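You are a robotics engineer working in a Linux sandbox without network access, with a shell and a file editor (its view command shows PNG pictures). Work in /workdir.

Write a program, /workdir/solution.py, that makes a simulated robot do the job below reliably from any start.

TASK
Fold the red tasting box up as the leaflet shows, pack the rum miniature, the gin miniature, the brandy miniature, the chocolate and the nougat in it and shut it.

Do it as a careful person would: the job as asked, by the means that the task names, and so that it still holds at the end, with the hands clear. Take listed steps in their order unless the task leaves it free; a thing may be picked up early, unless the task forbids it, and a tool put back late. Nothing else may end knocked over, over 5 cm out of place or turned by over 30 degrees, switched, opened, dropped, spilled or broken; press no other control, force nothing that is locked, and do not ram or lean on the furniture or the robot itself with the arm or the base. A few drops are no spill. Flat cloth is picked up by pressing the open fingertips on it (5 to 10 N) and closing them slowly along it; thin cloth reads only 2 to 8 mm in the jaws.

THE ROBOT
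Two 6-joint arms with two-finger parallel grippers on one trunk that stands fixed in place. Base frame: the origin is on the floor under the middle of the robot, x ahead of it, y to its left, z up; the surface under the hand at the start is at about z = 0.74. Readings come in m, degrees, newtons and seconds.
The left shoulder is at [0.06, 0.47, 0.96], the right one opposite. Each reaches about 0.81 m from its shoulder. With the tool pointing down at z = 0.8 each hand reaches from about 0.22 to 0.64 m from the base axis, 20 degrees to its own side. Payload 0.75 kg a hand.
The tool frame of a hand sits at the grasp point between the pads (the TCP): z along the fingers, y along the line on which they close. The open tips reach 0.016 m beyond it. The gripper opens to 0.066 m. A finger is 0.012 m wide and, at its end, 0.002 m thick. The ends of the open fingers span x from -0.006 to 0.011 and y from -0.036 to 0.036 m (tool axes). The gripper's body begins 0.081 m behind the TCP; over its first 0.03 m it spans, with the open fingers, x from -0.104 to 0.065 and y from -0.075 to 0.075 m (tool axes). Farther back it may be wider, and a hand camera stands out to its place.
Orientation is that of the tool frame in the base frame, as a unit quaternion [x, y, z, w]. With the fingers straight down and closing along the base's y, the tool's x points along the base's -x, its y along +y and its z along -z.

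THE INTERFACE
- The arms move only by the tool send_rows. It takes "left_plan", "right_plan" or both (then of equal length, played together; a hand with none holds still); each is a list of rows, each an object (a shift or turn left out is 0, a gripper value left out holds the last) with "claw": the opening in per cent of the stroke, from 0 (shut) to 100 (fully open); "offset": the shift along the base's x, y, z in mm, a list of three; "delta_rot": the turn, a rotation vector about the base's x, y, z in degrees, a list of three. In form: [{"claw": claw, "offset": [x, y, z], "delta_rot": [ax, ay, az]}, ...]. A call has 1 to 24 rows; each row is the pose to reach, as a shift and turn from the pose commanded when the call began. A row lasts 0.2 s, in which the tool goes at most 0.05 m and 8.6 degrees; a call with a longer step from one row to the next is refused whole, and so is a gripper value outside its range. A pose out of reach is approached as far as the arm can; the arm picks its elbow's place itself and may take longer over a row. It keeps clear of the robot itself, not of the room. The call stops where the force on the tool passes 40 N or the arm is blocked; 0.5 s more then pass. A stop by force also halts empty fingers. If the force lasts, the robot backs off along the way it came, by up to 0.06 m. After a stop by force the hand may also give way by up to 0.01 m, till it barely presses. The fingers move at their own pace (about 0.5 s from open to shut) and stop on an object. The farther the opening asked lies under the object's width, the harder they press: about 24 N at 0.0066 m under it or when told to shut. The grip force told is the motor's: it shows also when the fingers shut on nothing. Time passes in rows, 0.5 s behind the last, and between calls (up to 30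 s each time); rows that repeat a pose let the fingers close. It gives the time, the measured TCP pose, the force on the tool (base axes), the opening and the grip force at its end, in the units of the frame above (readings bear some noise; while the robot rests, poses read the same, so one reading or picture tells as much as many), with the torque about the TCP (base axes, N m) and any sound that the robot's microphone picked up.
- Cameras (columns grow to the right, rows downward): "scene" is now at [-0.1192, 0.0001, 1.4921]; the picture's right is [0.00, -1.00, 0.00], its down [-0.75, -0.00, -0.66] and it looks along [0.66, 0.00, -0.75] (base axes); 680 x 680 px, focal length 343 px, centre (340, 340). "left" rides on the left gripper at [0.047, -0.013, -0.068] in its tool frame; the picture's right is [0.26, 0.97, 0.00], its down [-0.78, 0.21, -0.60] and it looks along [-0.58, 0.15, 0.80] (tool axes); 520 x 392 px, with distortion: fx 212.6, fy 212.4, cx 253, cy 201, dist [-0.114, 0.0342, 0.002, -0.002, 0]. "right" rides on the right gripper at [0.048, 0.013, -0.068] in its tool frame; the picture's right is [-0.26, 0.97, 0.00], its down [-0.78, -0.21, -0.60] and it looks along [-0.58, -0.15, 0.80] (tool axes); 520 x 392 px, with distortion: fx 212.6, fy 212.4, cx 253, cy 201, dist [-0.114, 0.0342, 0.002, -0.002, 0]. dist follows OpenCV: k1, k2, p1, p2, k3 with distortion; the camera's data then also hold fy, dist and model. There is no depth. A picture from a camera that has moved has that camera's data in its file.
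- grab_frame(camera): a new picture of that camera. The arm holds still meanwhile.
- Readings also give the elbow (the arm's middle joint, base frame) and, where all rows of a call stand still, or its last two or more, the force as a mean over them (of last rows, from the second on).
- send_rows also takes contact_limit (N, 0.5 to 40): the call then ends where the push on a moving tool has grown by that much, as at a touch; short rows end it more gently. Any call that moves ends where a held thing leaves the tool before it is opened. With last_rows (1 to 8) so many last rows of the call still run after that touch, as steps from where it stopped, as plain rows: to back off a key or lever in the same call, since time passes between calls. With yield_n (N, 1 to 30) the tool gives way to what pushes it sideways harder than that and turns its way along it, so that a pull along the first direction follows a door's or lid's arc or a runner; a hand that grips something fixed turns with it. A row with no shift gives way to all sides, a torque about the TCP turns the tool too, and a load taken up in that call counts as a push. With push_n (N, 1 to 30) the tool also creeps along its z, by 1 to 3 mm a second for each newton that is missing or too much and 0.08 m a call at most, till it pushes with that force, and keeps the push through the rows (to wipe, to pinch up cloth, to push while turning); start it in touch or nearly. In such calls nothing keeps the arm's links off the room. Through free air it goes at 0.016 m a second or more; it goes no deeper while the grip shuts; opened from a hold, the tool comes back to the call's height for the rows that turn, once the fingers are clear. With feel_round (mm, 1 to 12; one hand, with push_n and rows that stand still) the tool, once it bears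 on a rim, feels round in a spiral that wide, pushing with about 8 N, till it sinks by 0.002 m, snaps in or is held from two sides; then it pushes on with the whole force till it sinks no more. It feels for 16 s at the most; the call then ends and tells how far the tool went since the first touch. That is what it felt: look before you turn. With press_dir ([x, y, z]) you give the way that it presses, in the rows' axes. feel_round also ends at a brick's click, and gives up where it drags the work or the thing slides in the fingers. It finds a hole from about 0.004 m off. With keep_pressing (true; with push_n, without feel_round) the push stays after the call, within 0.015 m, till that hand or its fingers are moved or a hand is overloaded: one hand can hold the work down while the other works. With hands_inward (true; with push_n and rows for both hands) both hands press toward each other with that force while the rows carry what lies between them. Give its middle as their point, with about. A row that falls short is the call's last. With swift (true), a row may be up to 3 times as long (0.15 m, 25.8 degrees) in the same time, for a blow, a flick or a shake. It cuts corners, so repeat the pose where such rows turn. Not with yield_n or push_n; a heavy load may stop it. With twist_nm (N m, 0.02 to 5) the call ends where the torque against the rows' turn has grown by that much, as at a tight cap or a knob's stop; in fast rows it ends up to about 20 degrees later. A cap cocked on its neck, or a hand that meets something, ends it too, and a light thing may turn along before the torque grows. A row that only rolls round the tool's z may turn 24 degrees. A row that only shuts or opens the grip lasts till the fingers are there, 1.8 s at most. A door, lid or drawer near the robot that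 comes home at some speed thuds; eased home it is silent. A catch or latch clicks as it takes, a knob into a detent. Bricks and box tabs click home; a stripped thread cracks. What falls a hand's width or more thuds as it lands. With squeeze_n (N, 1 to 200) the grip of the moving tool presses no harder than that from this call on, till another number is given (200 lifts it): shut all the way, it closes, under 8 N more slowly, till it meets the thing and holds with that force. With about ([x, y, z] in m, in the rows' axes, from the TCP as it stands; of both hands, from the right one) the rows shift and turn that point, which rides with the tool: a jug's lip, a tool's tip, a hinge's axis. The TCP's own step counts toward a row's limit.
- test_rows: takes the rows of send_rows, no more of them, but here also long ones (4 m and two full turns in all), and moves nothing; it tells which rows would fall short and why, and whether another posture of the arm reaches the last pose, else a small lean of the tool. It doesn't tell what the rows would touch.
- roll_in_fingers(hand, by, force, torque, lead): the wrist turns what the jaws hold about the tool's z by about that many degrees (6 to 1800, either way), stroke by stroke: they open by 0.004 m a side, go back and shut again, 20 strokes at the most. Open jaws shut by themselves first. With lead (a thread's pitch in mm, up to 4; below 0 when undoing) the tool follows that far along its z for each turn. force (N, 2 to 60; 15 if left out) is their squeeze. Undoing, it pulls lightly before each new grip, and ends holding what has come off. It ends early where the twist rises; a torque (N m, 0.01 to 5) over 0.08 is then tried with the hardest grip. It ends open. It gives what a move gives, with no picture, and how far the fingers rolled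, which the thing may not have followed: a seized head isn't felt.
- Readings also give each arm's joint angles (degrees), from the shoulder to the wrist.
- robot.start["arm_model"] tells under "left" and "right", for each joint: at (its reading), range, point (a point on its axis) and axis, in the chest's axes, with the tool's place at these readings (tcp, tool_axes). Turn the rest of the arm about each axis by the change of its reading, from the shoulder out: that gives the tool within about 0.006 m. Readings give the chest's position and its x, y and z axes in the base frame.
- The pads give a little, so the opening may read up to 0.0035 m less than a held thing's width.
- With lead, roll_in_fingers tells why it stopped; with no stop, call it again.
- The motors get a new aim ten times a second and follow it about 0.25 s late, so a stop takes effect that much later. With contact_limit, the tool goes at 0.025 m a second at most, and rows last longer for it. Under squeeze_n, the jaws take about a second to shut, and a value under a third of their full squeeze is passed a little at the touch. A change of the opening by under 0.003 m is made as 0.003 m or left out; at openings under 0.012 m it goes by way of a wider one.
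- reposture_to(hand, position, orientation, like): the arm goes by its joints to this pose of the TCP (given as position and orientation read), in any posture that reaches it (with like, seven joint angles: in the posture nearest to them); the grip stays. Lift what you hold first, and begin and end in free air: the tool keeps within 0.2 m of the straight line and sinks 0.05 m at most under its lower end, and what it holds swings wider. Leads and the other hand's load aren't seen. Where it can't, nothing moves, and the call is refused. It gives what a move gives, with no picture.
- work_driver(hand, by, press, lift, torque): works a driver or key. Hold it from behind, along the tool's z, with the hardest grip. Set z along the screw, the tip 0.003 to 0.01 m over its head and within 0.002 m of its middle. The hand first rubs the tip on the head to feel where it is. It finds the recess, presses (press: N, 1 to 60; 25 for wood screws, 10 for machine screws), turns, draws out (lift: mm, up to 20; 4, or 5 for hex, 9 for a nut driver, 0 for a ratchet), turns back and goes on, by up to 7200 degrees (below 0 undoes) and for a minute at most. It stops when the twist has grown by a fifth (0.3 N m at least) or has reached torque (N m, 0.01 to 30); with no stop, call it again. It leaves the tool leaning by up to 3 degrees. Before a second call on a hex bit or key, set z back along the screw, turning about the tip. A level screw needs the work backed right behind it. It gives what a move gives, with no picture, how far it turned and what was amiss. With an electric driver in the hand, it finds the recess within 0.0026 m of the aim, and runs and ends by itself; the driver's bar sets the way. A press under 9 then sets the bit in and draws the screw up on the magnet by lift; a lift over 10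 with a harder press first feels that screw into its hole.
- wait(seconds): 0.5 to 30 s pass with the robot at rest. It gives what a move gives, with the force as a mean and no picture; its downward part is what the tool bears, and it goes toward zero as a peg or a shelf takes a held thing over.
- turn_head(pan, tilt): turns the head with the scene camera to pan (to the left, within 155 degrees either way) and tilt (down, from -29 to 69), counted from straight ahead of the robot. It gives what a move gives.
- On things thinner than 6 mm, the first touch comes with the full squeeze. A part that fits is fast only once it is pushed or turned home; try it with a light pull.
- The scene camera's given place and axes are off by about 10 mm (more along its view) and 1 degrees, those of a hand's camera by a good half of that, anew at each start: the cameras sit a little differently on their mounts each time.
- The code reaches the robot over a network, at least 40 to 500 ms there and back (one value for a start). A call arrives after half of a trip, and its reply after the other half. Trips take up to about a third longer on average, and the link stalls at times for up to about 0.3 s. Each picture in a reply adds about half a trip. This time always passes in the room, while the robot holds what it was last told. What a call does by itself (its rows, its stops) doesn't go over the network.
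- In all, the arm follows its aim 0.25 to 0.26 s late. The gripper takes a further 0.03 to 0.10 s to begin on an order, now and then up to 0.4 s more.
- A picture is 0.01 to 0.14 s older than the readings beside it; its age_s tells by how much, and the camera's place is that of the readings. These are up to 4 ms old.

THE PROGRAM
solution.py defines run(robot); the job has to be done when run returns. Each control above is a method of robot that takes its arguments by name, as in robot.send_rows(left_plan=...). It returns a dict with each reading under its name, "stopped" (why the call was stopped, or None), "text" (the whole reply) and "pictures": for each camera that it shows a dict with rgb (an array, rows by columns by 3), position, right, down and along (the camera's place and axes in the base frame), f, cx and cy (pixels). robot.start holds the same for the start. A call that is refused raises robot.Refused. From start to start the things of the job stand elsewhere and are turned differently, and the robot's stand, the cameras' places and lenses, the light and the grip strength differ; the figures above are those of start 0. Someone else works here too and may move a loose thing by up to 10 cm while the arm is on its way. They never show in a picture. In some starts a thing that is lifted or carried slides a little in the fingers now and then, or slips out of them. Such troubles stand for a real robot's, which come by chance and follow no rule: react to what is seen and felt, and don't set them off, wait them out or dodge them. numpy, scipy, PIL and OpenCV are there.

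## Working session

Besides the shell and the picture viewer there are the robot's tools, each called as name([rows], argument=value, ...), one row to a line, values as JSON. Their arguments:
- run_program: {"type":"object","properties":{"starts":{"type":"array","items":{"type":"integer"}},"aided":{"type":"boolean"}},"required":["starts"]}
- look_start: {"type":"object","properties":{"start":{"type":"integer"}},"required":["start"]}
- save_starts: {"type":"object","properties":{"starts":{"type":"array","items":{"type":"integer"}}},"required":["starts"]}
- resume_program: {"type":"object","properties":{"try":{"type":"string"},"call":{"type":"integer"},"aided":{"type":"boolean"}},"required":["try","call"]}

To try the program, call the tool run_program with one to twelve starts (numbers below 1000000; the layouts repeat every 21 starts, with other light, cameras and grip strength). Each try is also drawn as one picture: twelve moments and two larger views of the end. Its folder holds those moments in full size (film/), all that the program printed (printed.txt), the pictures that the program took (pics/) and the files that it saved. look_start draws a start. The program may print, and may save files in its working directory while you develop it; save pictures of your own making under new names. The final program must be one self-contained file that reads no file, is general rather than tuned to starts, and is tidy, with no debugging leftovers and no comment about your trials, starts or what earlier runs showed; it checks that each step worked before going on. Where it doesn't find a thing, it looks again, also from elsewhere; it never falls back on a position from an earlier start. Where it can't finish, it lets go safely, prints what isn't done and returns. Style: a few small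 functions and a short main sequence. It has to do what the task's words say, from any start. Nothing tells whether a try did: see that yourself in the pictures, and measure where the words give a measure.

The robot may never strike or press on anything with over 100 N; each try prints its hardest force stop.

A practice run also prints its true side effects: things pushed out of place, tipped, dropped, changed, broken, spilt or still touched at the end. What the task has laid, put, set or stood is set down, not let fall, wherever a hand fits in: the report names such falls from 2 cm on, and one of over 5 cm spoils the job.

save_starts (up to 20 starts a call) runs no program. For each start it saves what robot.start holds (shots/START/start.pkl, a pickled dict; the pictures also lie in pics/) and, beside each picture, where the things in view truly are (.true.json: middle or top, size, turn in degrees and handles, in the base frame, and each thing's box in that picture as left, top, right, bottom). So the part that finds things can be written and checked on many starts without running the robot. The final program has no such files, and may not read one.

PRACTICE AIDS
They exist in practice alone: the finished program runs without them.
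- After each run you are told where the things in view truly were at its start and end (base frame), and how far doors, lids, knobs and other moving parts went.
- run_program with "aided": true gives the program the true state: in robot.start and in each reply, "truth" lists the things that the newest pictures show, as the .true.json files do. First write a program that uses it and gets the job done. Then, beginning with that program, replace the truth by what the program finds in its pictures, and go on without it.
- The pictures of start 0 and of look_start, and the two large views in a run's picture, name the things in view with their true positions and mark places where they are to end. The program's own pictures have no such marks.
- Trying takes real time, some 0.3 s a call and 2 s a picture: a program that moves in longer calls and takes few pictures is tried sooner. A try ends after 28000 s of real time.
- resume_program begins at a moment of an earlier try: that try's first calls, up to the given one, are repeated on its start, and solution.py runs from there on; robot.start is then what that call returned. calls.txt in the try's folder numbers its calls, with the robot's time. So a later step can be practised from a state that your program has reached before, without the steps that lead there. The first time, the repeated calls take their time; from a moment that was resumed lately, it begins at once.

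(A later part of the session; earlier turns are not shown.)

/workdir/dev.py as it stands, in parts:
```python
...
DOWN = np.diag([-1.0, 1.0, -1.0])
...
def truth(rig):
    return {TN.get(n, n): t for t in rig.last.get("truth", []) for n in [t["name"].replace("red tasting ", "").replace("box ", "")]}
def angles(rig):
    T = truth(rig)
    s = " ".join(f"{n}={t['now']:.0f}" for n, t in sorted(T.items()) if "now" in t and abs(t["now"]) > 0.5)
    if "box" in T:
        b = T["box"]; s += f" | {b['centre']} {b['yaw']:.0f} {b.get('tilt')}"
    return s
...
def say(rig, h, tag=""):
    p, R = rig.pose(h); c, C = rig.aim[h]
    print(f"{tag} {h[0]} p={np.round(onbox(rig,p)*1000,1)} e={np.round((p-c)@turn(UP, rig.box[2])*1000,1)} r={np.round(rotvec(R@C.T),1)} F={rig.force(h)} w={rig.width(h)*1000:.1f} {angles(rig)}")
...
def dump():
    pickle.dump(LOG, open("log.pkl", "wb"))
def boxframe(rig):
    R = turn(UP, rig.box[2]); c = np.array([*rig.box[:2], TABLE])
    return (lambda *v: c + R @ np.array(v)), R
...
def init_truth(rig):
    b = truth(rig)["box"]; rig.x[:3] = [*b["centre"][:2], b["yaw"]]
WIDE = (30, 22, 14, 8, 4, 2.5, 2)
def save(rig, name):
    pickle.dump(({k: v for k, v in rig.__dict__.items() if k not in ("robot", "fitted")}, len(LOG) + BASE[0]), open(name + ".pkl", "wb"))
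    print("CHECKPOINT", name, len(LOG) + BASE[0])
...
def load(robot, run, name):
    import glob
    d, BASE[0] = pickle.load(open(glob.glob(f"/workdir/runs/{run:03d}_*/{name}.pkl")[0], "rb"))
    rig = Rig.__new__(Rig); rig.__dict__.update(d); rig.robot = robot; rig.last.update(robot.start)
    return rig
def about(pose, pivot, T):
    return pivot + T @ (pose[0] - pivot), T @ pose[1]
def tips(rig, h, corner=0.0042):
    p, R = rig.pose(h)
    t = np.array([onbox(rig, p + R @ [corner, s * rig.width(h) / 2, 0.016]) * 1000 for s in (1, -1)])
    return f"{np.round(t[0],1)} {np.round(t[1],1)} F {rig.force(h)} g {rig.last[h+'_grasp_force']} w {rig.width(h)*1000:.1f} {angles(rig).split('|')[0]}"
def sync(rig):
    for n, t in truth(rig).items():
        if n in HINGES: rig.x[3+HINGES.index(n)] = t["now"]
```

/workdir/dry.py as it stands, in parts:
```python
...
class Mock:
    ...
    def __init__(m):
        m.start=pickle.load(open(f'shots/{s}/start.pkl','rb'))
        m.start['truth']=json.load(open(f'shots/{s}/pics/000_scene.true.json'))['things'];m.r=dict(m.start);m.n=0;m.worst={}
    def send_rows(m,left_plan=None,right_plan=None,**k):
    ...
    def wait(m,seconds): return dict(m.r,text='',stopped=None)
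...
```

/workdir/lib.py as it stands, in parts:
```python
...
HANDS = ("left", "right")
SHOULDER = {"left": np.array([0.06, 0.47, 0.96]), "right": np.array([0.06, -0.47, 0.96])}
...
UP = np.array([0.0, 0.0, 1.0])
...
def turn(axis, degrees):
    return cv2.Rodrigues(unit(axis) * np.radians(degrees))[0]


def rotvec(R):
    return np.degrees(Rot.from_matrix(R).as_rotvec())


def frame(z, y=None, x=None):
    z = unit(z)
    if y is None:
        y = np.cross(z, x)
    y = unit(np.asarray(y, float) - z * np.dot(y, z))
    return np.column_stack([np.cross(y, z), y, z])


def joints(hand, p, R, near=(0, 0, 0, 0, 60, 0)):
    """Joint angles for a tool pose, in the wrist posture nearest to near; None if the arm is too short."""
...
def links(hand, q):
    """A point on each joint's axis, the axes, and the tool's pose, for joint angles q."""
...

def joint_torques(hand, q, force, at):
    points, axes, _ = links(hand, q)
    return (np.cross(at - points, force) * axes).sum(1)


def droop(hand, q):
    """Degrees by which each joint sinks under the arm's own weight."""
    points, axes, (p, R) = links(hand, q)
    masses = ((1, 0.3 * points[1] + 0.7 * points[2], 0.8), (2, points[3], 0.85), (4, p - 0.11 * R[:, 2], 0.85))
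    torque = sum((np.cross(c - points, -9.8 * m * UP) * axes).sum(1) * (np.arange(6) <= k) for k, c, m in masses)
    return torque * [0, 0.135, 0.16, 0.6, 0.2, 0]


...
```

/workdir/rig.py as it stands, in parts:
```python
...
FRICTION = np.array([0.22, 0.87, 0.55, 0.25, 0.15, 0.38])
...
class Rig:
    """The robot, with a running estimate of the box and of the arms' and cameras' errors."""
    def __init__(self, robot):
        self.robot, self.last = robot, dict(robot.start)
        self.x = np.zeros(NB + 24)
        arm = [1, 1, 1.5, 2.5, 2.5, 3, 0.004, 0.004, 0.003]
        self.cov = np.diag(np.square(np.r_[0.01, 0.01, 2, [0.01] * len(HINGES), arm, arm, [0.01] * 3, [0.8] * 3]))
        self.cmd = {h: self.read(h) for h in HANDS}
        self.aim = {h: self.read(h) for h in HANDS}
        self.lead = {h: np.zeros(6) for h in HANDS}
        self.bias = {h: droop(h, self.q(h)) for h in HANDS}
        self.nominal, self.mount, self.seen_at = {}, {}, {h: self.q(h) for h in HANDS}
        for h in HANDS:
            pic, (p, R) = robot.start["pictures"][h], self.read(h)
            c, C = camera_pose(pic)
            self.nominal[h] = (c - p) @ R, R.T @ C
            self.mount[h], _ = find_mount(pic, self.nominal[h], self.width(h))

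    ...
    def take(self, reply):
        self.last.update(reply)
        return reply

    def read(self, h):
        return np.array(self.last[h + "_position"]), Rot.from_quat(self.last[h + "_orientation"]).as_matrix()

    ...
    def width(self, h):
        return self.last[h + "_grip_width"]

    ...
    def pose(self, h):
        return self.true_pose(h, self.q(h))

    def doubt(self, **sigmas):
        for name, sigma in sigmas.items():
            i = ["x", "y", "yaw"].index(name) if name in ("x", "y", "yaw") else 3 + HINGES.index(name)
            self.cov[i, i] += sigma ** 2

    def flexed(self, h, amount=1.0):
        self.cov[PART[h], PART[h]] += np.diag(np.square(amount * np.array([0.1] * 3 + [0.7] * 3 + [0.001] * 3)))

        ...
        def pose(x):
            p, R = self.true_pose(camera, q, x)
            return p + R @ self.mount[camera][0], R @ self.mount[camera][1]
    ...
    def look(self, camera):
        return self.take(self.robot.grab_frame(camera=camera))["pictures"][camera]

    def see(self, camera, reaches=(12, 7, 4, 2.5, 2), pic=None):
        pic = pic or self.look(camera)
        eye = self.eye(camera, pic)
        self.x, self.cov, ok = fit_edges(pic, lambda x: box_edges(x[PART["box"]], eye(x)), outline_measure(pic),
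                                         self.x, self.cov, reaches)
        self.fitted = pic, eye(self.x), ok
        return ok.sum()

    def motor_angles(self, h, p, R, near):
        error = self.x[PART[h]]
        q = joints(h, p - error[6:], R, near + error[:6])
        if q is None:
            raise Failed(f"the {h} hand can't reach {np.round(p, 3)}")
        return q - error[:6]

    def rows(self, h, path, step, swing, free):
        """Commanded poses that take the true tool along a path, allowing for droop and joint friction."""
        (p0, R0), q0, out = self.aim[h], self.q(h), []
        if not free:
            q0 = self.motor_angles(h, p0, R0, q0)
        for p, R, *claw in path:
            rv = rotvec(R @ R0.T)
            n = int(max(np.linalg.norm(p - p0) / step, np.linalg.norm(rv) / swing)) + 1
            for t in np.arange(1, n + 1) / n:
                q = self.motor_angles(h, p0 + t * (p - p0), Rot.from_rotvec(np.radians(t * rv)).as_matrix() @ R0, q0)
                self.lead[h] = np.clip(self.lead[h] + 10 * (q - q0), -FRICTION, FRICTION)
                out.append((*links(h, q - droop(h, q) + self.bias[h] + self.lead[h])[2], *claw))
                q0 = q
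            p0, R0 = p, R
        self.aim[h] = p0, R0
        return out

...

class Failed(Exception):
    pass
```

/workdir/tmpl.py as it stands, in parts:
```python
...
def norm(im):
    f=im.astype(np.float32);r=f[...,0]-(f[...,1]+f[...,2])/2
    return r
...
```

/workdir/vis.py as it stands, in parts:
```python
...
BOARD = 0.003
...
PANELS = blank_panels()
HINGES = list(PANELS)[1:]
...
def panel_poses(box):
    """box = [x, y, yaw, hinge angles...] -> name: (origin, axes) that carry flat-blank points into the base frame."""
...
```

```bash
cd /workdir && python3 -c "
import pickle,numpy as np
L=pickle.load(open('runs/024_start13/log.pkl','rb'))
for i,(r,c) in enumerate(L):
    if 'right_wrist_force' in r and r['right_position'][2]<0.79:
        T={t['name']:t for t in r.get('truth',[])}
        s=T.get('red tasting box right side',{}).get('now'); b=T.get('red tasting box',{})
        print(i+1,round(r['t'],1),r['right_wrist_force'],r['right_wrist_torque'],r['right_grasp_force'],r['right_grip_width'],s,b.get('centre'),b.get('tilt'))
" | tail -42
```

```text
58 94.2 [0.3, 1.0, 13.8] [-0.13, 0.64, -0.14] 18.1 0.0451 16.5 [0.323, -0.065, 0.741] 0
59 95.2 [0.0, 0.8, 15.1] [-0.13, 0.64, -0.15] 17.8 0.0451 18.3 [0.323, -0.065, 0.741] 0
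60 96.5 [-0.2, -0.7, 14.5] [-0.13, 0.66, -0.18] 17.5 0.0451 21.3 [0.323, -0.065, 0.741] 0
61 97.7 [-0.1, 0.7, 13.4] [-0.14, 0.57, -0.12] 17.3 0.0451 24.4 [0.323, -0.065, 0.741] 0
62 99.7 [0.5, -0.9, -0.6] [0.02, 0.01, 0.0] 0.0 0.0035 5.2 [0.326, -0.066, 0.742] 0
69 111.5 [-5.3, -5.5, 1.7] [-0.05, 0.0, -0.01] 0.1 0.0568 5.2 [0.326, -0.066, 0.742] 0
71 113.0 [-5.8, -5.7, 2.2] [-0.01, -0.03, -0.09] 0.0 0.0568 5.2 [0.326, -0.066, 0.742] 0
72 115.1 [-10.0, -8.5, 14.8] [-0.08, 0.44, 0.08] 2.3 0.0575 5.2 [0.326, -0.066, 0.741] 0
73 116.0 [-8.1, -7.4, 13.3] [0.02, 0.35, 0.07] 2.0 0.0575 5.2 [0.327, -0.066, 0.741] 0
74 116.8 [-7.4, -8.6, 12.6] [0.04, 0.4, 0.23] 1.5 0.0575 5.2 [0.327, -0.066, 0.741] 0
75 123.3 [-3.6, -2.9, 13.2] [-0.08, 0.43, -0.01] 16.6 0.04 7.4 [0.328, -0.065, 0.742] 0
76 126.5 [2.8, 2.7, 9.6] [-0.07, 0.58, -0.13] 17.8 0.0327 24.7 [0.327, -0.065, 0.741] 0
77 128.2 [0.0, 1.3, 10.2] [-0.09, 0.55, -0.13] 16.8 0.0322 38.9 [0.328, -0.064, 0.742] 0
78 130.5 [-4.9, -3.1, 21.2] [0.14, 0.6, -0.02] 17.7 0.0317 53.5 [0.331, -0.064, 0.741] 0
79 141.1 [-3.8, -2.2, 20.7] [0.11, 0.52, -0.06] 17.6 0.0317 53.6 [0.331, -0.064, 0.741] 0
81 142.7 [3.6, 4.8, 3.3] [0.01, -0.06, -0.06] 0.1 0.0649 28.5 [0.329, -0.064, 0.741] 0
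86 153.3 [-2.0, -2.1, 2.2] [0.01, 0.02, -0.04] 0.2 0.0557 28.5 [0.327, -0.065, 0.742] 0
88 154.8 [-7.3, -5.7, 1.5] [0.01, -0.05, -0.07] 0.1 0.0557 28.5 [0.327, -0.065, 0.742] 0
89 155.6 [-0.2, -0.1, -0.6] [-0.02, 0.05, -0.07] 0.0 0.0557 28.5 [0.327, -0.065, 0.742] 0
90 156.4 [6.8, 6.1, -2.0] [0.04, -0.05, -0.06] 0.0 0.0557 28.5 [0.327, -0.065, 0.742] 0
91 158.5 [-5.8, -6.2, 14.5] [-0.14, 0.49, 0.16] 2.3 0.0564 28.5 [0.33, -0.063, 0.741] 0
92 159.3 [-8.5, -9.0, 11.8] [0.04, 0.27, 0.06] 1.8 0.0561 28.5 [0.331, -0.062, 0.741] 0
93 160.1 [-8.5, -8.0, 11.6] [0.03, 0.26, 0.15] 0.7 0.0561 28.5 [0.331, -0.062, 0.741] 0
94 161.0 [-7.7, -8.1, 11.8] [0.01, 0.24, 0.03] 1.0 0.0561 28.5 [0.331, -0.062, 0.741] 0
95 161.8 [4.2, 3.1, 7.0] [-0.03, 0.36, 0.03] 1.1 0.0561 28.5 [0.331, -0.062, 0.741] 0
96 164.2 [-2.8, -3.6, 12.8] [0.07, 0.36, -0.11] 21.4 0.0246 43.1 [0.333, -0.061, 0.741] 0
97 167.5 [0.2, 0.4, 13.6] [-0.03, 0.53, 0.09] 19.2 0.0184 66.9 [0.339, -0.057, 0.741] 0
98 169.2 [1.5, 2.9, 3.0] [0.0, 0.11, -0.01] 29.5 0.0021 117.1 [0.355, -0.055, 0.741] 0
99 171.1 [-4.0, -0.3, 12.8] [0.23, 0.0, 0.02] 30.1 0.0018 133.5 [0.359, -0.058, 0.741] 0
101 172.9 [3.3, 2.2, 3.8] [-0.06, -0.05, -0.05] 0.1 0.0646 67.9 [0.35, -0.06, 0.741] 0
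106 183.6 [-7.0, -5.5, 1.3] [-0.02, 0.07, -0.08] 0.2 0.0538 67.8 [0.348, -0.061, 0.742] 0
108 185.1 [-7.1, -6.5, 1.4] [-0.02, -0.03, 0.05] 0.1 0.0538 67.8 [0.348, -0.061, 0.742] 0
109 185.9 [7.3, 8.4, -3.1] [-0.03, 0.0, -0.04] 0.1 0.0538 67.8 [0.348, -0.061, 0.742] 0
110 186.7 [7.9, 7.0, -2.8] [-0.02, 0.08, 0.12] 0.2 0.0538 67.8 [0.348, -0.061, 0.742] 0
111 188.8 [-9.1, -7.6, 12.4] [-0.07, 0.42, 0.12] 2.1 0.0545 67.8 [0.349, -0.06, 0.741] 0
112 189.6 [-8.6, -8.4, 11.2] [-0.01, 0.28, 0.0] 0.7 0.0543 67.8 [0.35, -0.059, 0.741] 0
113 190.4 [-8.9, -8.5, 11.2] [0.08, 0.25, 0.19] 1.2 0.0545 67.8 [0.35, -0.059, 0.741] 0
114 193.4 [-3.5, -2.7, 12.1] [-0.07, 0.23, 0.1] 24.1 0.0023 87.2 [0.368, -0.057, 0.741] 0
115 196.7 [2.4, 3.1, 5.7] [0.32, 0.31, 0.13] 24.0 0.0021 100.0 [0.369, -0.057, 0.741] 0
116 198.3 [1.7, 5.5, 5.8] [-0.43, 1.53, -0.22] 27.2 0.003 110.2 [0.369, -0.057, 0.742] 1
117 200.2 [-4.4, -1.0, 18.3] [0.23, 1.74, 0.1] 29.6 0.0092 117.8 [0.37, -0.057, 0.741] 0
119 202.0 [6.6, 4.9, 8.6] [-0.01, -0.01, -0.13] 0.1 0.0639 67.9 [0.363, -0.058, 0.741] 0
```

```bash
cd /workdir && cat > an4.py <<'E'
exec(open('lib.py').read())
import pickle,glob
np.set_printoptions(precision=3,suppress=True,linewidth=200)
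for f in sorted(glob.glob('runs/02[0-4]*/log.pkl')):
  L=pickle.load(open(f,'rb'))
  for h in HANDS:
    X=[];Y=[];D=[]
    for i in range(len(L)-1):
        r=L[i][0]; cmd=L[i+1][1]
        if h+'_wrist_force' not in r or r.get('stopped'): continue
        told=np.delete(r[h+'_joint angles'],2); p=np.array(r[h+'_position']);R=Rot.from_quat(r[h+'_orientation']).as_matrix()
        q=joints(h,p,R,told); qc=joints(h,*cmd[h],told)
        if q is None or qc is None or abs(qc-q).max()>8: continue
        pts,ax,_=links(h,q)
        tau=joint_torques(h,q,np.array(r[h+'_wrist_force']),p)+ax@r[h+'_wrist_torque']
        X.append(tau);Y.append(q-qc);D.append(droop(h,q))
    X=np.array(X);Y=np.array(Y);D=np.array(D)
    if len(X)<20 or X[:,1].std()<1: continue
    out=[]
    for j in range(6):
        A=np.column_stack([X[:,j],np.ones(len(X))]); y=Y[:,j]-D[:,j]
        c=np.linalg.lstsq(A,y,rcond=None)[0]; out.append(f"{c[0]:.3f}/{c[1]:+.2f}({np.std(y-A@c):.2f};{X[:,j].std():.1f})")
    print(f[5:16],h[0],len(X),' '.join(out))
E
python3 an4.py
```

```text
020_start19 r 36 0.675/-0.51(0.29;0.6) 0.266/-1.06(0.54;4.6) 0.269/+0.05(0.36;1.6) 0.679/+1.27(0.34;0.6) 0.410/+0.47(0.43;1.0) 0.564/-0.83(0.62;0.2)
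021_start13 r 46 0.505/-0.64(0.31;0.5) 0.271/-0.85(0.65;3.3) 0.172/-0.22(0.36;1.9) 0.805/+1.21(0.56;0.4) 0.374/+0.04(0.65;1.5) 4.501/-1.13(0.57;0.1)
024_start13 r 101 0.392/-0.35(0.39;0.4) 0.251/-0.90(0.73;4.1) 0.213/-0.52(0.35;2.1) 1.874/+0.66(0.75;0.3) 0.272/+0.21(0.65;1.6) 2.593/-0.46(0.86;0.1)
```

```bash
cd /workdir && python3 - <<'E'
s=open('rig.py').read()
a=s.index('    def rows(self'); b=s.index('class Failed')
s=s[:a]+'''    def rows(self, h, path, step, swing):
        """Commanded poses that take the true tool along a path, allowing for droop, load and joint friction."""
        last, out = self.aim[h], []
        q0 = self.motor_angles(h, last.place, last.axes, self.q(h))
        for aim in path:
            aim = aim._replace(opening=last.opening) if aim.opening is None else aim
            rv = rotvec(aim.axes @ last.axes.T)
            n = int(max(np.linalg.norm(aim.place - last.place) / step, np.linalg.norm(rv) / swing,
                        np.linalg.norm(aim.load - last.load) / 5)) + 1
            for t in np.arange(1, n + 1) / n:
                place, opening, load = (a + t * (b - a) for a, b in (
                    (last.place, aim.place), (last.opening, aim.opening), (last.load, aim.load)))
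                q = self.motor_angles(h, place, Rot.from_rotvec(np.radians(t * rv)).as_matrix() @ last.axes, q0)
                self.lead[h] = np.clip(self.lead[h] + 10 * (q - q0), -FRICTION, FRICTION)
                give = SOFTNESS * joint_torques(h, q, load) - droop(h, q)
                out.append((*links(h, q + give + self.bias[h] + self.lead[h])[2], opening))
                q0 = q
            last = aim
        self.aim[h] = last
        return out

    def move(self, step=0.03, swing=6.0, free=True, left=None, right=None, **options):
        """Plays each hand's path of aims; False if the robot cut it short."""
        before = {h: self.q(h) for h in HANDS}
        plans = {h: self.rows(h, path, step, swing) for h, path in zip(HANDS, (left, right)) if path}
        n = max(map(len, plans.values()))
        plans = {h: rows + rows[-1:] * (n - len(rows)) for h, rows in plans.items()}
        for k in range(0, n, 24):
            reply = self.take(self.robot.send_rows(**options, **{h + "_plan": [
                dict(offset=((p - self.cmd[h][0]) * 1000).tolist(), delta_rot=rotvec(R @ self.cmd[h][1].T).tolist(),
                     claw=float(np.clip(100 * opening / OPEN, 0, 100))) for p, R, opening in rows[k:k + 24]]
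                for h, rows in plans.items()}))
            if reply["stopped"] or "out of reach" in reply["text"]:
                print("STOP", reply["stopped"], [l for l in reply["text"].split("\\n") if "reach" in l])
                for h, rows in plans.items():
                    self.cmd[h], self.aim[h] = self.read(h), Aim(*self.pose(h), rows[k][2])
                return False
            self.cmd.update({h: rows[k:k + 24][-1][:2] for h, rows in plans.items()})
        for h in plans if free else ():
            q = self.q(h)
            miss = self.motor_angles(h, *self.aim[h][:2], q) - q
            self.bias[h] += miss * np.where(np.abs(q - before[h]) > 0.15, [0.5, 0.7, 0.5, 0.4, 0.4, 0.4], 0.2)
        return True

    def go(self, h, *path, **options):
        return self.move(**{h: list(path)}, **options)

    def settle(self, h, aim, within=0.0012):
        for _ in range(5):
            self.go(h, aim, step=0.006, swing=2)
            if np.linalg.norm(self.pose(h)[0] - aim.place) < within:
                break


'''+s[b:]
s=s.replace('''NB = 3''','''SOFTNESS = np.array([0.45, 0.25, 0.22, 0.8, 0.36, 1.5])
OPEN = 0.066
Aim = namedtuple("Aim", "place axes opening load", defaults=(None, np.zeros(6)))
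NB = 3''')
s=s.replace("self.aim = {h: self.read(h) for h in HANDS}","self.aim = {h: Aim(*self.read(h), self.width(h)) for h in HANDS}")
a=s.index('    def flexed'); b=s.index('    def eye')
s=s[:a]+s[b:]
open('rig.py','w').write(s)
s=open('lib.py').read()
s=s.replace('''def joint_torques(hand, q, force, at):
    points, axes, _ = links(hand, q)
    return (np.cross(at - points, force) * axes).sum(1)''','''def joint_torques(hand, q, load):
    """What the joints must give for the tool to exert load = [force, torque about the TCP]."""
    points, axes, (p, _) = links(hand, q)
    return ((np.cross(p - points, load[:3]) + load[3:]) * axes).sum(1)''')
s="from collections import namedtuple\n\n"+s
open('lib.py','w').write(s)
s=open('dev.py').read()
s=s.replace("p, R = rig.pose(h); c, C = rig.aim[h]","p, R = rig.pose(h); c, C = rig.aim[h][:2]")
s=s.replace("    return rig\ndef about","    rig.aim = {h: a if len(a) == 4 else (*a, rig.width(h)) for h, a in rig.aim.items()}; rig.aim = {h: Aim(*a) for h, a in rig.aim.items()}\n    return rig\ndef about")
s=s.replace('''    pickle.dump(({k: v for k, v in rig.__dict__.items() if k not in ("robot", "fitted")}''','''    pickle.dump(({**{k: v for k, v in rig.__dict__.items() if k not in ("robot", "fitted")}, "aim": {h: tuple(a) for h, a in rig.aim.items()}}''')
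s=s.replace('''    return rig\ndef about''','''    return rig\ndef about''')
open('dev.py','w').write(s)
import pickle
d,n=pickle.load(open('runs/025_start13/a.pkl','rb')); pickle.dump((d,143),open('runs/025_start13/a.pkl','wb')); print(n, d['x'][:17], d['aim'])
E
```

```text
22 [ 3.61319680e-01 -5.95117694e-02 -5.65636409e+00  1.00000000e-01
  0.00000000e+00  0.00000000e+00  5.30496115e-05 -6.26407681e-05
  2.87151220e-05  6.79000090e+01  5.88239286e-07  7.92404548e-06
  9.99763765e-02  0.00000000e+00  0.00000000e+00  0.00000000e+00
 -2.91737996e-05] {'left': (array([0.3186, 0.4106, 1.0045]), array([[-0.99895878, -0.02138405, -0.04029994],
       [-0.02258315,  0.99930852,  0.02953796],
       [ 0.03964043,  0.03041731, -0.99875093]])), 'right': (array([ 0.47627747, -0.08621884,  0.824     ]), array([[-0.06975647, -0.99756405, -0.        ],
       [-0.99756405,  0.06975647, -0.        ],
       [ 0.        ,  0.        , -1.        ]]))}
```

```bash
cd /workdir && cat > fold.py <<'E'

# ---------------------------------------------------------------- folding
TIP = np.array([0.0042, 0, 0.016])
Crease = namedtuple("Crease", "at out facing width")


def sind(a):
    return np.sin(np.radians(a))


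def cosd(a):
    return np.cos(np.radians(a))


def straddle(crease, inset, tilt, opening, rise=0.0, press=0.0, twist=0.0, shove=0.0):
    """The hand across a crease: one fingertip on the board inset from it, the body tilted inward."""
    R = frame(crease.out * sind(tilt) - UP * cosd(tilt), x=crease.facing)
    tip = crease.at - inset * crease.out + UP * (BOARD / 2 + rise + 0.0024 * sind(tilt))
    place = tip + (crease.out * cosd(tilt) + UP * sind(tilt)) * opening / 2 - R @ TIP
    force = -UP * press - crease.out * shove
    return Aim(place, R, opening, np.r_[force, np.cross(tip - place, force) + twist * np.cross(crease.out, UP)])


def span(crease, inset, tilt, angle):
    """The opening at which the outer finger of a straddling hand touches a panel raised by angle."""
    r = np.linspace(0, crease.width, 30)
    u, z = r * cosd(angle) + BOARD / 2 * sind(angle) + inset, r * sind(angle) - BOARD / 2 * (cosd(angle) + 1)
    along, up = u * cosd(tilt) + z * sind(tilt), z * cosd(tilt) - u * sind(tilt) - 0.0024 * sind(tilt)
    return max(np.where(up > -0.002, along - 0.1 * up, 0).max(), 0)
E
cat > e18.py <<'E'
def side_crease(rig, s, y):
    B, RB = boxframe(rig)
    return Crease(B(s*0.1015, y, BOARD/2), s*RB[:,0], -RB[:,1], 0.0478)
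def flatten(rig, h, get, a0, hold=0, press=10):
    c = get(); inset = min(0.046, OPEN - 0.004 - span(c, 0, 0, a0))
    rig.go(h, straddle(c, inset, 0, OPEN, 0.06)); rig.doubt(x=0.005,y=0.005,yaw=1); sync(rig); rig.see(h, WIDE); c = get()
    rig.settle(h, straddle(c, inset, 0, OPEN, 0.004))
    rig.go(h, straddle(c, inset, 0, OPEN, press=press), free=False); print("inset", inset, tips(rig,h))
    for part in ((a0, a0+10, a0+20, a0+30), (110, 120, 130), (140, 150), (160,), (170,), (180,)):
        path = []
        for a in part:
            tilt = np.interp(a, [a0+8, 135], [0, 45])
            path.append(straddle(c, inset, tilt, min(OPEN, span(c, inset, tilt, a)), press=press, twist=0.25))
        ok = rig.go(h, *path, free=False, squeeze_n=200); print(a, round(path[-1].opening*1000), tips(rig,h), rig.last[h+"_wrist_torque"])
        if not ok: break
    rig.look("scene")
    if hold: rig.take(rig.robot.wait(seconds=hold)); print("held", angles(rig))
    rig.go(h, straddle(c, inset, 45, 0.015, 0.002), straddle(c, inset, 40, 0.05, 0.012), straddle(c, inset, 15, OPEN, 0.035), straddle(c, inset, 0, OPEN, 0.06), free=False)
    print("after", angles(rig))
    return truth(rig)["side+"]["now"]
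def run(robot):
    rig = load(robot, 25, "a")
    get = lambda: side_crease(rig, 1, -0.02)
    a = flatten(rig, "right", get, 68)
    a = flatten(rig, "right", get, a, 30)
    rig.take(rig.robot.wait(seconds=30)); print("later", angles(rig))
    rig.doubt(x=0.01,y=0.01,yaw=2); sync(rig); rig.see("right", WIDE)
    save(rig, "a"); dump()
E
cat > mk <<'E'
#!/bin/sh
cd /workdir; cat lib.py vis.py rig.py fold.py dev.py "$@" > solution.py; python3 -m py_compile solution.py
E
./mk e18.py
```

```text
(no output)
```

resume_program(try="025_start13", call=143, aided=true)

```text
start 13: the program ran to its end; ended at 345 s after 35 calls; force stops 0; side effects: none; picture: runs/026_start13/film.png
truly, at the start (base frame, m): red tasting box middle [0.316, -0.079, 0.741], turned -2.0 degrees; rum miniature middle [0.243, -0.39, 0.75], turned -27.0 degrees; red tasting box inside top [0.316, -0.077, 0.743], turned -2.0 degrees; gin miniature middle [0.549, -0.314, 0.75], turned 102.0 degrees; brandy miniature middle [0.399, -0.473, 0.75], turned 94.0 degrees; chocolate middle [0.368, 0.368, 0.749], turned -67.0 degrees; nougat middle [0.507, 0.199, 0.749], turned 90.0 degrees; red tasting box back wall middle [0.32, 0.022, 0.741], turned to -0.0 degrees (shut 90.0, open 0.0); red tasting box right back ear middle [0.446, 0.016, 0.741], turned to 0.0 degrees (shut 90.0, open 0.0); red tasting box lid middle [0.324, 0.118, 0.741], turned to 0.0 degrees (shut 90.0, open 0.0); red tasting box inner wall middle [0.31, -0.233, 0.741], turned to -0.0 degrees (shut 90.0, open 0.0); red tasting box right side middle [0.442, -0.084, 0.741], turned to 0.0 degrees (shut 90.0, open 0.0); red tasting box right front ear middle [0.437, -0.186, 0.741], turned to -0.0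 degrees (shut 90.0, open 0.0); red tasting box right lid wing middle [0.44, 0.116, 0.741], turned to 0.0 degrees (shut 90.0, open 0.0); red tasting box wall top middle [0.311, -0.207, 0.741], turned to -0.0 degrees (shut 90.0, open 0.0); red tasting box front wall middle [0.312, -0.179, 0.741], turned to -0.0 degrees (shut 90.0, open 0.0)
truly, at the end (base frame, m): red tasting box middle [0.313, -0.049, 0.742], turned -8.0 degrees; rum miniature middle [0.243, -0.39, 0.75], turned -27.0 degrees; red tasting box inside top [0.313, -0.048, 0.743], turned -8.0 degrees; gin miniature middle [0.549, -0.314, 0.75], turned 102.0 degrees; brandy miniature middle [0.399, -0.473, 0.75], turned 94.0 degrees; chocolate middle [0.368, 0.368, 0.749], turned -67.0 degrees; nougat middle [0.528, 0.201, 0.749], turned 108.0 degrees; red tasting box right side middle [0.416, -0.065, 0.766], turned to 82.4 degrees (shut 90.0, open 0.0); red tasting box right front ear middle [0.401, -0.166, 0.765], turned to -0.1 degrees (shut 90.0, open 0.0); red tasting box right back ear middle [0.431, 0.035, 0.765], turned to -0.1 degrees (shut 90.0, open 0.0); red tasting box front wall middle [0.298, -0.149, 0.742], turned to 0.5 degrees (shut 90.0, open 0.0); red tasting box back wall middle [0.327, 0.05, 0.742], turned to -0.3 degrees (shut 90.0, open 0.0); red tasting box wall top middle [0.294, -0.176, 0.742], turned to -0.0 degrees (shut 90.0, open 0.0); red tasting box inner wall middle [0.29, -0.203, 0.742], turned to 0.0 degrees (shut 90.0, open 0.0); red tasting box right lid wing middle [0.456, 0.131, 0.742], turned to 0.1 degrees (shut 90.0, open 0.0); red tasting box lid middle [0.341, 0.145, 0.741], turned to 0.2 degrees (shut 90.0, open 0.0)
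truly, parts that move: red tasting box back wall turns from 90 (shut) to 0 (open) degrees: -0 at the start, -0.3 to 0.1 on the way, -0.3 at the end; red tasting box right back ear turns from 90 (shut) to 0 (open) degrees: 0 at the start, -8.1 to 0 on the way, -0.1 at the end; red tasting box lid turns from 90 (shut) to 0 (open) degrees: 0 at the start, 0 to 0.2 on the way, 0.2 at the end; red tasting box inner wall turns from 90 (shut) to 0 (open) degrees: -0 at the start, -0 to -0 on the way, 0 at the end; red tasting box right side turns from 90 (shut) to 0 (open) degrees: 0 at the start, 0 to 138.3 on the way, 82.4 at the end; red tasting box right front ear turns from 90 (shut) to 0 (open) degrees: -0 at the start, -8.1 to -0 on the way, -0.1 at the end; red tasting box right lid wing turns from 90 (shut) to 0 (open) degrees: 0 at the start, 0 to 0.1 on the way, 0.1 at the end; red tasting box wall top turns from 90 (shut) to 0 (open) degrees: -0 at the start, -0 to -0 on the way, -0 at the end
see1 right n=120 box=[ 0.3604 -0.0593 -5.776 ] side+=68 | true side+=68 | [0.352, -0.057, 0.742] -6 0
inset 0.046 [ 54.6 -20.5   3.2] [120.6 -20.8   3.1] F [-5.6 -8.2 14.6] g 0.5 w 66.0 side+=52 
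98 49 [ 59.4 -19.2   4.4] [106.1 -18.8  18.7] F [5.4 4.9 1.6] g 0.1 w 48.8 side+=78  [0.02, 0.16, -0.02]
130 36 [ 61.4 -20.4   5.3] [ 87.5 -19.7  28.8] F [0.7 0.7 9.2] g 0.1 w 35.2 side+=103  [0.03, 0.18, 0.01]
150 24 [ 64.5 -21.4   5.1] [ 80.6 -21.1  21.8] F [3.2 1.2 7.9] g 0.1 w 23.2 side+=117  [0.08, 0.08, -0.05]
160 18 [ 65.1 -22.3   5.1] [ 77.  -22.   17.5] F [3.5 2.4 7.8] g 0.1 w 17.3 side+=124  [-0.04, -0.02, -0.06]
170 9 [ 64.7 -22.6   5.1] [ 73.  -22.4  13.7] F [ 4.   0.9 10.1] g 0.0 w 12.0 side+=130  [0.12, -0.05, -0.01]
180 0 [ 69.2 -22.5  10.1] [ 70.4 -22.5  11.4] F [ 4.4  1.  11.1] g 30.6 w 1.8 fore+=-2 hind+=-2 side+=137  [0.06, -0.01, -0.1]
after fore+=-1 hind+=-1 side+=76 | [0.321, -0.049, 0.741] -7 0
see2 right n=24 box=[ 0.3609 -0.0556 -5.9783] side+=76 fore+=-1 hind+=-1 | true fore+=-1 hind+=-1 side+=76 | [0.321, -0.049, 0.741] -7 0
inset 0.046 [ 55.2 -18.2   3.2] [121.2 -18.4   3.5] F [ 1.3  1.2 14.5] g 0.0 w 66.0 fore+=-1 hind+=-1 side+=76 
105.8 46 [ 56.6 -22.1   4.6] [ 98.7 -21.3  19.4] F [4.2 4.9 6. ] g 0.1 w 44.6 fore+=-1 hind+=-1 side+=76  [0.01, 0.14, -0.02]
130 36 [ 57.  -22.3   5.2] [ 83.7 -21.1  28.9] F [ 1.1  4.5 12.7] g 0.0 w 35.7 fore+=-1 hind+=-1 side+=93  [0.06, 0.18, -0.03]
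150 24 [ 59.7 -24.3   5.2] [ 75.9 -23.6  21.7] F [ 3.2  4.3 11. ] g 0.0 w 23.2 fore+=-1 hind+=-1 side+=110  [0.12, 0.07, -0.04]
160 18 [ 61.  -26.1   5. ] [ 72.6 -25.5  17.1] F [ 4.2  4.2 10.4] g 0.0 w 16.8 fore+=-1 hind+=-1 side+=118  [-0.11, -0.04, -0.09]
170 9 [ 62.  -27.6   4.8] [ 67.9 -27.2  10.9] F [ 1.7  2.4 12.9] g 0.0 w 8.5 fore+=-1 hind+=-1 side+=127  [-0.21, -0.06, -0.12]
180 0 [ 62.6 -28.2   4.4] [ 65.3 -28.1   7.2] F [ 3.9  0.  11.5] g 20.7 w 3.9 fore+=-5 hind+=-5 side+=137  [0.26, -0.19, 0.05]
held fore+=-8 hind+=-8 side+=138 | [0.318, -0.049, 0.741] -9 0
after side+=82 | [0.313, -0.049, 0.742] -8 0
later side+=82 | [0.313, -0.049, 0.742] -8 0
see3 right n=45 box=[ 0.3372 -0.054  -4.6041] side+=82 | true side+=82 | [0.313, -0.049, 0.742] -8 0
CHECKPOINT a 178
```

```bash
cd /workdir
cat > lay.py <<'E'
exec(open('lib.py').read()); exec(open('vis.py').read())
import json
S=330
def px(p): return (int((0.68-p[1])*S*0.75), int((0.80-p[0])*S*0.75))
ims=[]
for s in range(21):
    T=json.load(open(f'shots/{s}/pics/000_scene.true.json'))['things']; im=np.full((180,340,3),255,np.uint8)
    b=[t for t in T if t['name']=='red tasting box'][0]; m=1 if abs(b['yaw'])<90 else -1
    for box,col,th in (([*b['centre'][:2],b['yaw']],(150,150,255),-1),([0.35,-0.02*m,90-90*m],(0,0,0),1)):
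        for n,(o,R) in panel_poses(np.r_[box,np.zeros(14)]).items():
            pts=np.array([px(o+R@np.array([x,y,0])/1000) for x,y in PANELS[n][3]])
            cv2.fillPoly(im,[pts],col) if th<0 else cv2.polylines(im,[pts],True,col,1)
    for t in T:
        if 'box' in t['name']: continue
        R=turn(UP,t['yaw']); pts=np.array([px(t['centre']+R@(np.array(t['size'])*[a,c,0]/2)) for a,c in ((1,1),(1,-1),(-1,-1),(-1,1))])
        cv2.fillPoly(im,[pts],(0,140,0) if 'mini' in t['name'] else (200,100,0))
    for h in HANDS: cv2.circle(im,px(SHOULDER[h]),int(0.596*S*0.75),(200,200,200),1)
    cv2.putText(im,f"{s}: {b['centre'][:2]} {b['yaw']}",(4,14),0,0.42,(0,0,0),1); cv2.rectangle(im,(0,0),(339,179),(0,0,0),1); ims.append(im)
ims+=[ims[0]*0]*3
cv2.imwrite('v/a.png',np.vstack([np.hstack(ims[k:k+4]) for k in range(0,24,4)]))
E
python3 lay.py
```

```text
(no output)
```

View /workdir/v/a.png

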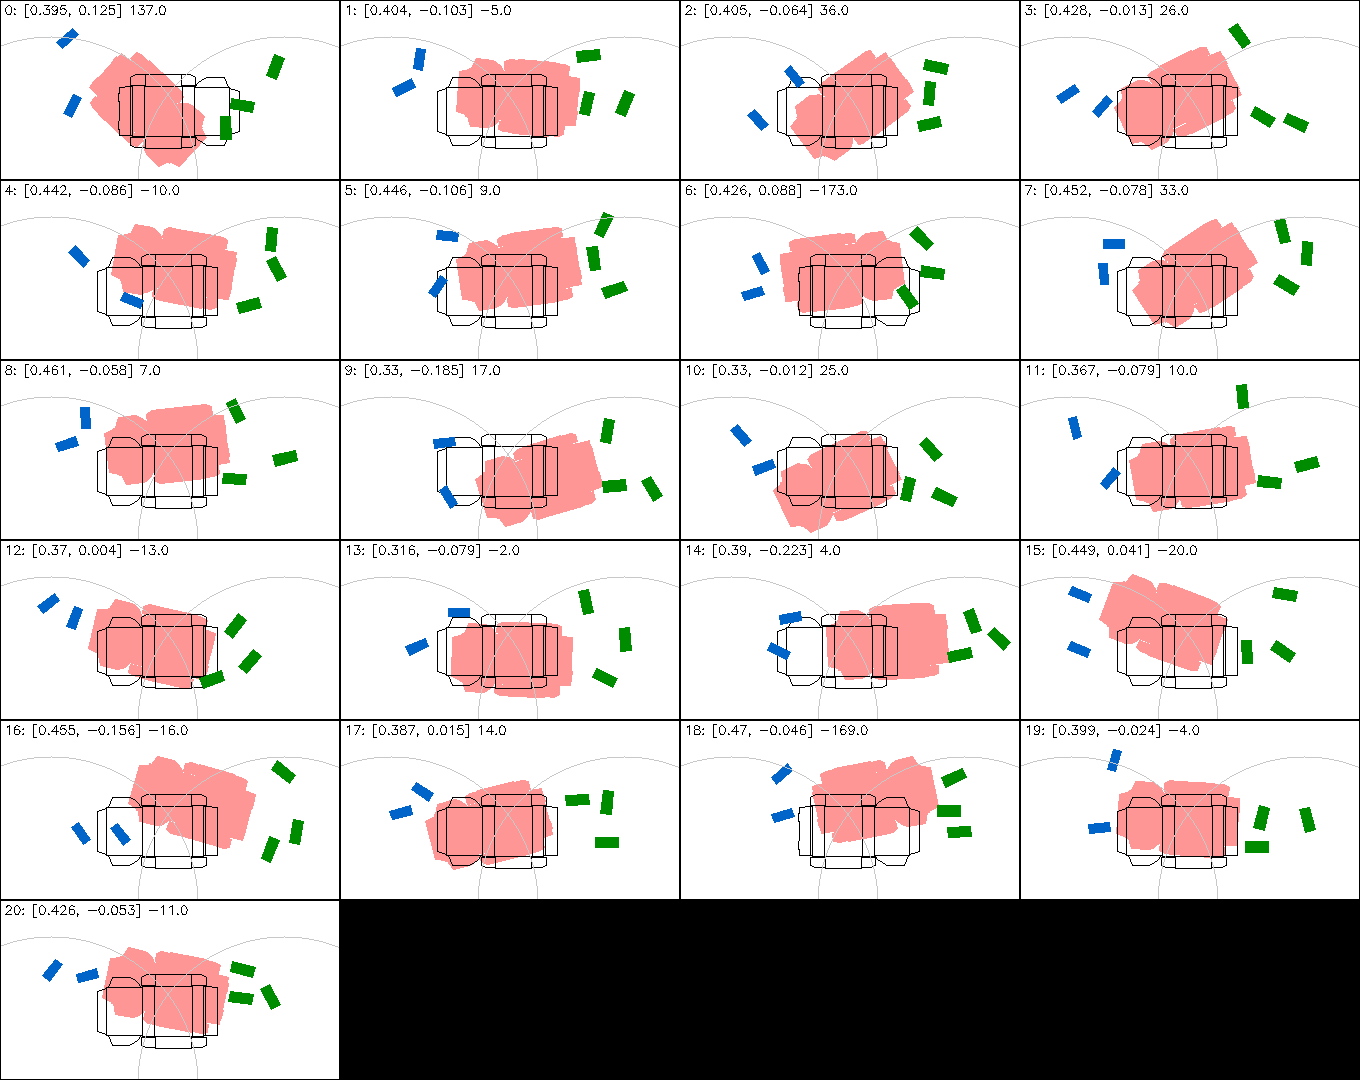

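```bash
cd /workdir && cat >> fold.py <<'E'


def pinch(crease, angle, reach, opening=0.0, press=0.0, twist=0.0):
    """The hand over the edge of a panel raised by angle, with the fingertips on its faces at reach from the crease."""
    along = crease.out * cosd(angle) + UP * sind(angle)
    R = frame(-along, x=crease.facing)
    place = crease.at + reach * along - R @ TIP
    force = -UP * press
    return Aim(place, R, opening, np.r_[force, np.cross(crease.at - place, force) + twist * np.cross(crease.out, UP)])
E
cat >> dev.py <<'E'
def track(rig, cams, reaches=(8, 4, 2.5, 2)):
    b = truth(rig).get("box")
    if b: rig.x[:2] = b["centre"][:2]; rig.x[2] = b["yaw"]
    for i, s in enumerate((0.0007, 0.0007, 0.5)): rig.cov[i, :] = rig.cov[:, i] = 0; rig.cov[i, i] = s * s
    sync(rig)
    for c in cams: rig.see(c, reaches)
def side_crease(rig, s, y):
    B, RB = boxframe(rig)
    return Crease(B(s*0.1015, y, BOARD/2), s*RB[:,0], -RB[:,1], 0.0478)
def T(rig, n): return truth(rig)[n]["now"] if n in truth(rig) else rig.box[3+HINGES.index(n)]
E
cat > e19.py <<'E'
def lift(rig, h, get, a0):
    c = get(); w = 0.011 + span(c, 0, 0, a0)
    rig.go(h, straddle(c, 0.005, 0, w, 0.05)); track(rig, [h]); c = get()
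    low = -2.4 if a0 < 8 else 0
    rig.settle(h, straddle(c, 0.005, low/2, w, 0.004))
    rig.go(h, straddle(c, 0.005, low, w, press=14), free=False); print("down", tips(rig,h))
    rig.go(h, *[rig.aim[h]._replace(opening=0)]*3, free=False, squeeze_n=22); print("shut", tips(rig,h))
    for tilt in (6, 14, 24, 35, 46):
        ok = rig.go(h, straddle(c, 0.0, tilt, rig.width(h), press=12, twist=0.25, shove=3)._replace(opening=0), free=False, swing=2.5); print(tilt, tips(rig,h))
        if not ok or rig.last[h+"_grasp_force"] < 4 or rig.width(h) < 0.008: break
    else: rig.take(rig.robot.wait(seconds=3))
    w = rig.width(h)
    rig.go(h, straddle(c, 0.0, tilt, w)._replace(opening=0), straddle(c, 0.006, tilt, OPEN, 0.006), straddle(c, 0.006, tilt/2, OPEN, 0.05), free=False, squeeze_n=200)
    print("after", angles(rig))
def bend(rig, h, get, a0, hold):
    c = get(); inset = -0.010*cosd(a0); rise = 0.010*sind(a0); w = min(OPEN, 0.012 + span(c, 0, 0, a0))
    rig.go(h, straddle(c, inset+0.006, 0, w, 0.05)); track(rig, [h]); c = get()
    rig.settle(h, straddle(c, inset+0.006, 0, w, rise+0.002)); print("down", tips(rig,h))
    rig.go(h, *[rig.aim[h]._replace(opening=0)]*3, free=False, squeeze_n=22); print("shut", tips(rig,h))
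    for a in (90, 105, 120, 137):
        rig.go(h, pinch(c, a, 0.013, press=7, twist=0.2), free=False, swing=4); print(a, tips(rig,h), rig.last[h+"_wrist_torque"])
    rig.take(rig.robot.wait(seconds=hold)); print("held", angles(rig))
    rig.go(h, pinch(c, 115, 0.013, press=4), pinch(c, 90, 0.013, press=2), free=False); print(tips(rig,h))
def release(rig, h):
    a = rig.aim[h]
    rig.go(h, *[Aim(a.place, a.axes, 0.04)]*3, Aim(a.place+UP*0.06, a.axes), free=False, squeeze_n=200); print("released", angles(rig))
def fold_side(rig, h, s, y, hold):
    name = "side+" if s > 0 else "side-"; get = lambda: side_crease(rig, s, y)
    for k in range(5):
        if T(rig, name) > 24: break
        lift(rig, h, get, T(rig, name))
    bend(rig, h, get, T(rig, name), hold)
def run(robot):
    rig = Rig(robot); init_truth(rig); track(rig, [])
    for c in ("scene", "left", "right"):
        rig.see(c, WIDE, robot.start["pictures"][c])
    rig.move(left=[Aim(np.array([0.33,0.4,1.0]), DOWN)], right=[Aim(np.array([0.36,-0.15,0.9]), frame(-UP, x=[0,-1,0]))]); rig.see("right", WIDE)
    fold_side(rig, "right", -1, -0.02, 10)
    track(rig, []); a = rig.aim["right"]; Tn = turn(UP, -rig.box[2])
    p = np.array([0.35,-0.02,0]) + Tn @ (a.place - [*rig.box[:2], 0])
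    rig.go("right", Aim(a.place+UP*0.002, a.axes), Aim(p+UP*0.002, Tn @ a.axes), Aim(p, Tn @ a.axes), step=0.015, swing=3)
    release(rig, "right"); save(rig, "a")
    fold_side(rig, "right", 1, -0.035, 25)
    release(rig, "right"); save(rig, "b"); dump()
E
./mk e19.py && python3 dry.py 8 | tail -3
```

```text
90 [-101.4  -20.1    9.9] [-101.4  -20.1    9.9] F [ 0.3 -0.8  0.3] g 0.1 w 0.0   [0.01, -0.03, 0.01]
105 [-98.4 -18.5  10.6] [-98.4 -18.5  10.6] F [ 0.3 -0.8  0.3] g 0.1 w 0.0   [0.01, -0.03, 0.01]
120 [-94.7 -18.7  10.1] [-94.7 -18.7  10.1] F [ 0.3 -0.8  0.3] g 0.1 w 0.0   [0.01, -0.03, 0.01]Traceback (most recent call last):
  File "/workdir/dry.py", line 29, in <module>
    os.makedirs('/tmp/dry',exist_ok=True);m=Mock();os.chdir('/tmp/dry');G['run'](m);print('dry ok',m.n,'calls')
                                                                        ~~~~~~~~^^^
  File "solution.py", line 589, in run
    fold_side(rig, "right", -1, -0.02, 10)
    ~~~~~~~~~^^^^^^^^^^^^^^^^^^^^^^^^^^^^^
  File "solution.py", line 583, in fold_side
    bend(rig, h, get, T(rig, name), hold)
    ~~~~^^^^^^^^^^^^^^^^^^^^^^^^^^^^^^^^^
  File "solution.py", line 572, in bend
    rig.go(h, pinch(c, a, 0.013, press=7, twist=0.2), free=False, swing=4); print(a, tips(rig,h), rig.last[h+"_wrist_torque"])
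    ~~~~~~^^^^^^^^^^^^^^^^^^^^^^^^^^^^^^^^^^^^^^^^^^^^^^^^^^^^^^^^^^^^^^^^
  File "solution.py", line 417, in go
    return self.move(**{h: list(path)}, **options)
           ~~~~~~~~~^^^^^^^^^^^^^^^^^^^^^^^^^^^^^^
  File "solution.py", line 396, in move
    plans = {h: self.rows(h, path, step, swing) for h, path in zip(HANDS, (left, right)) if path}
                ~~~~~~~~~^^^^^^^^^^^^^^^^^^^^^^
  File "solution.py", line 384, in rows
    q = self.motor_angles(h, place, Rot.from_rotvec(np.radians(t * rv)).as_matrix() @ last.axes, q0)
  File "solution.py", line 369, in motor_angles
    raise Failed(f"the {h} hand can't reach {np.round(p, 3)}")
<run_path>.Failed: the right hand can't reach [ 0.382 -0.084  0.762]
```

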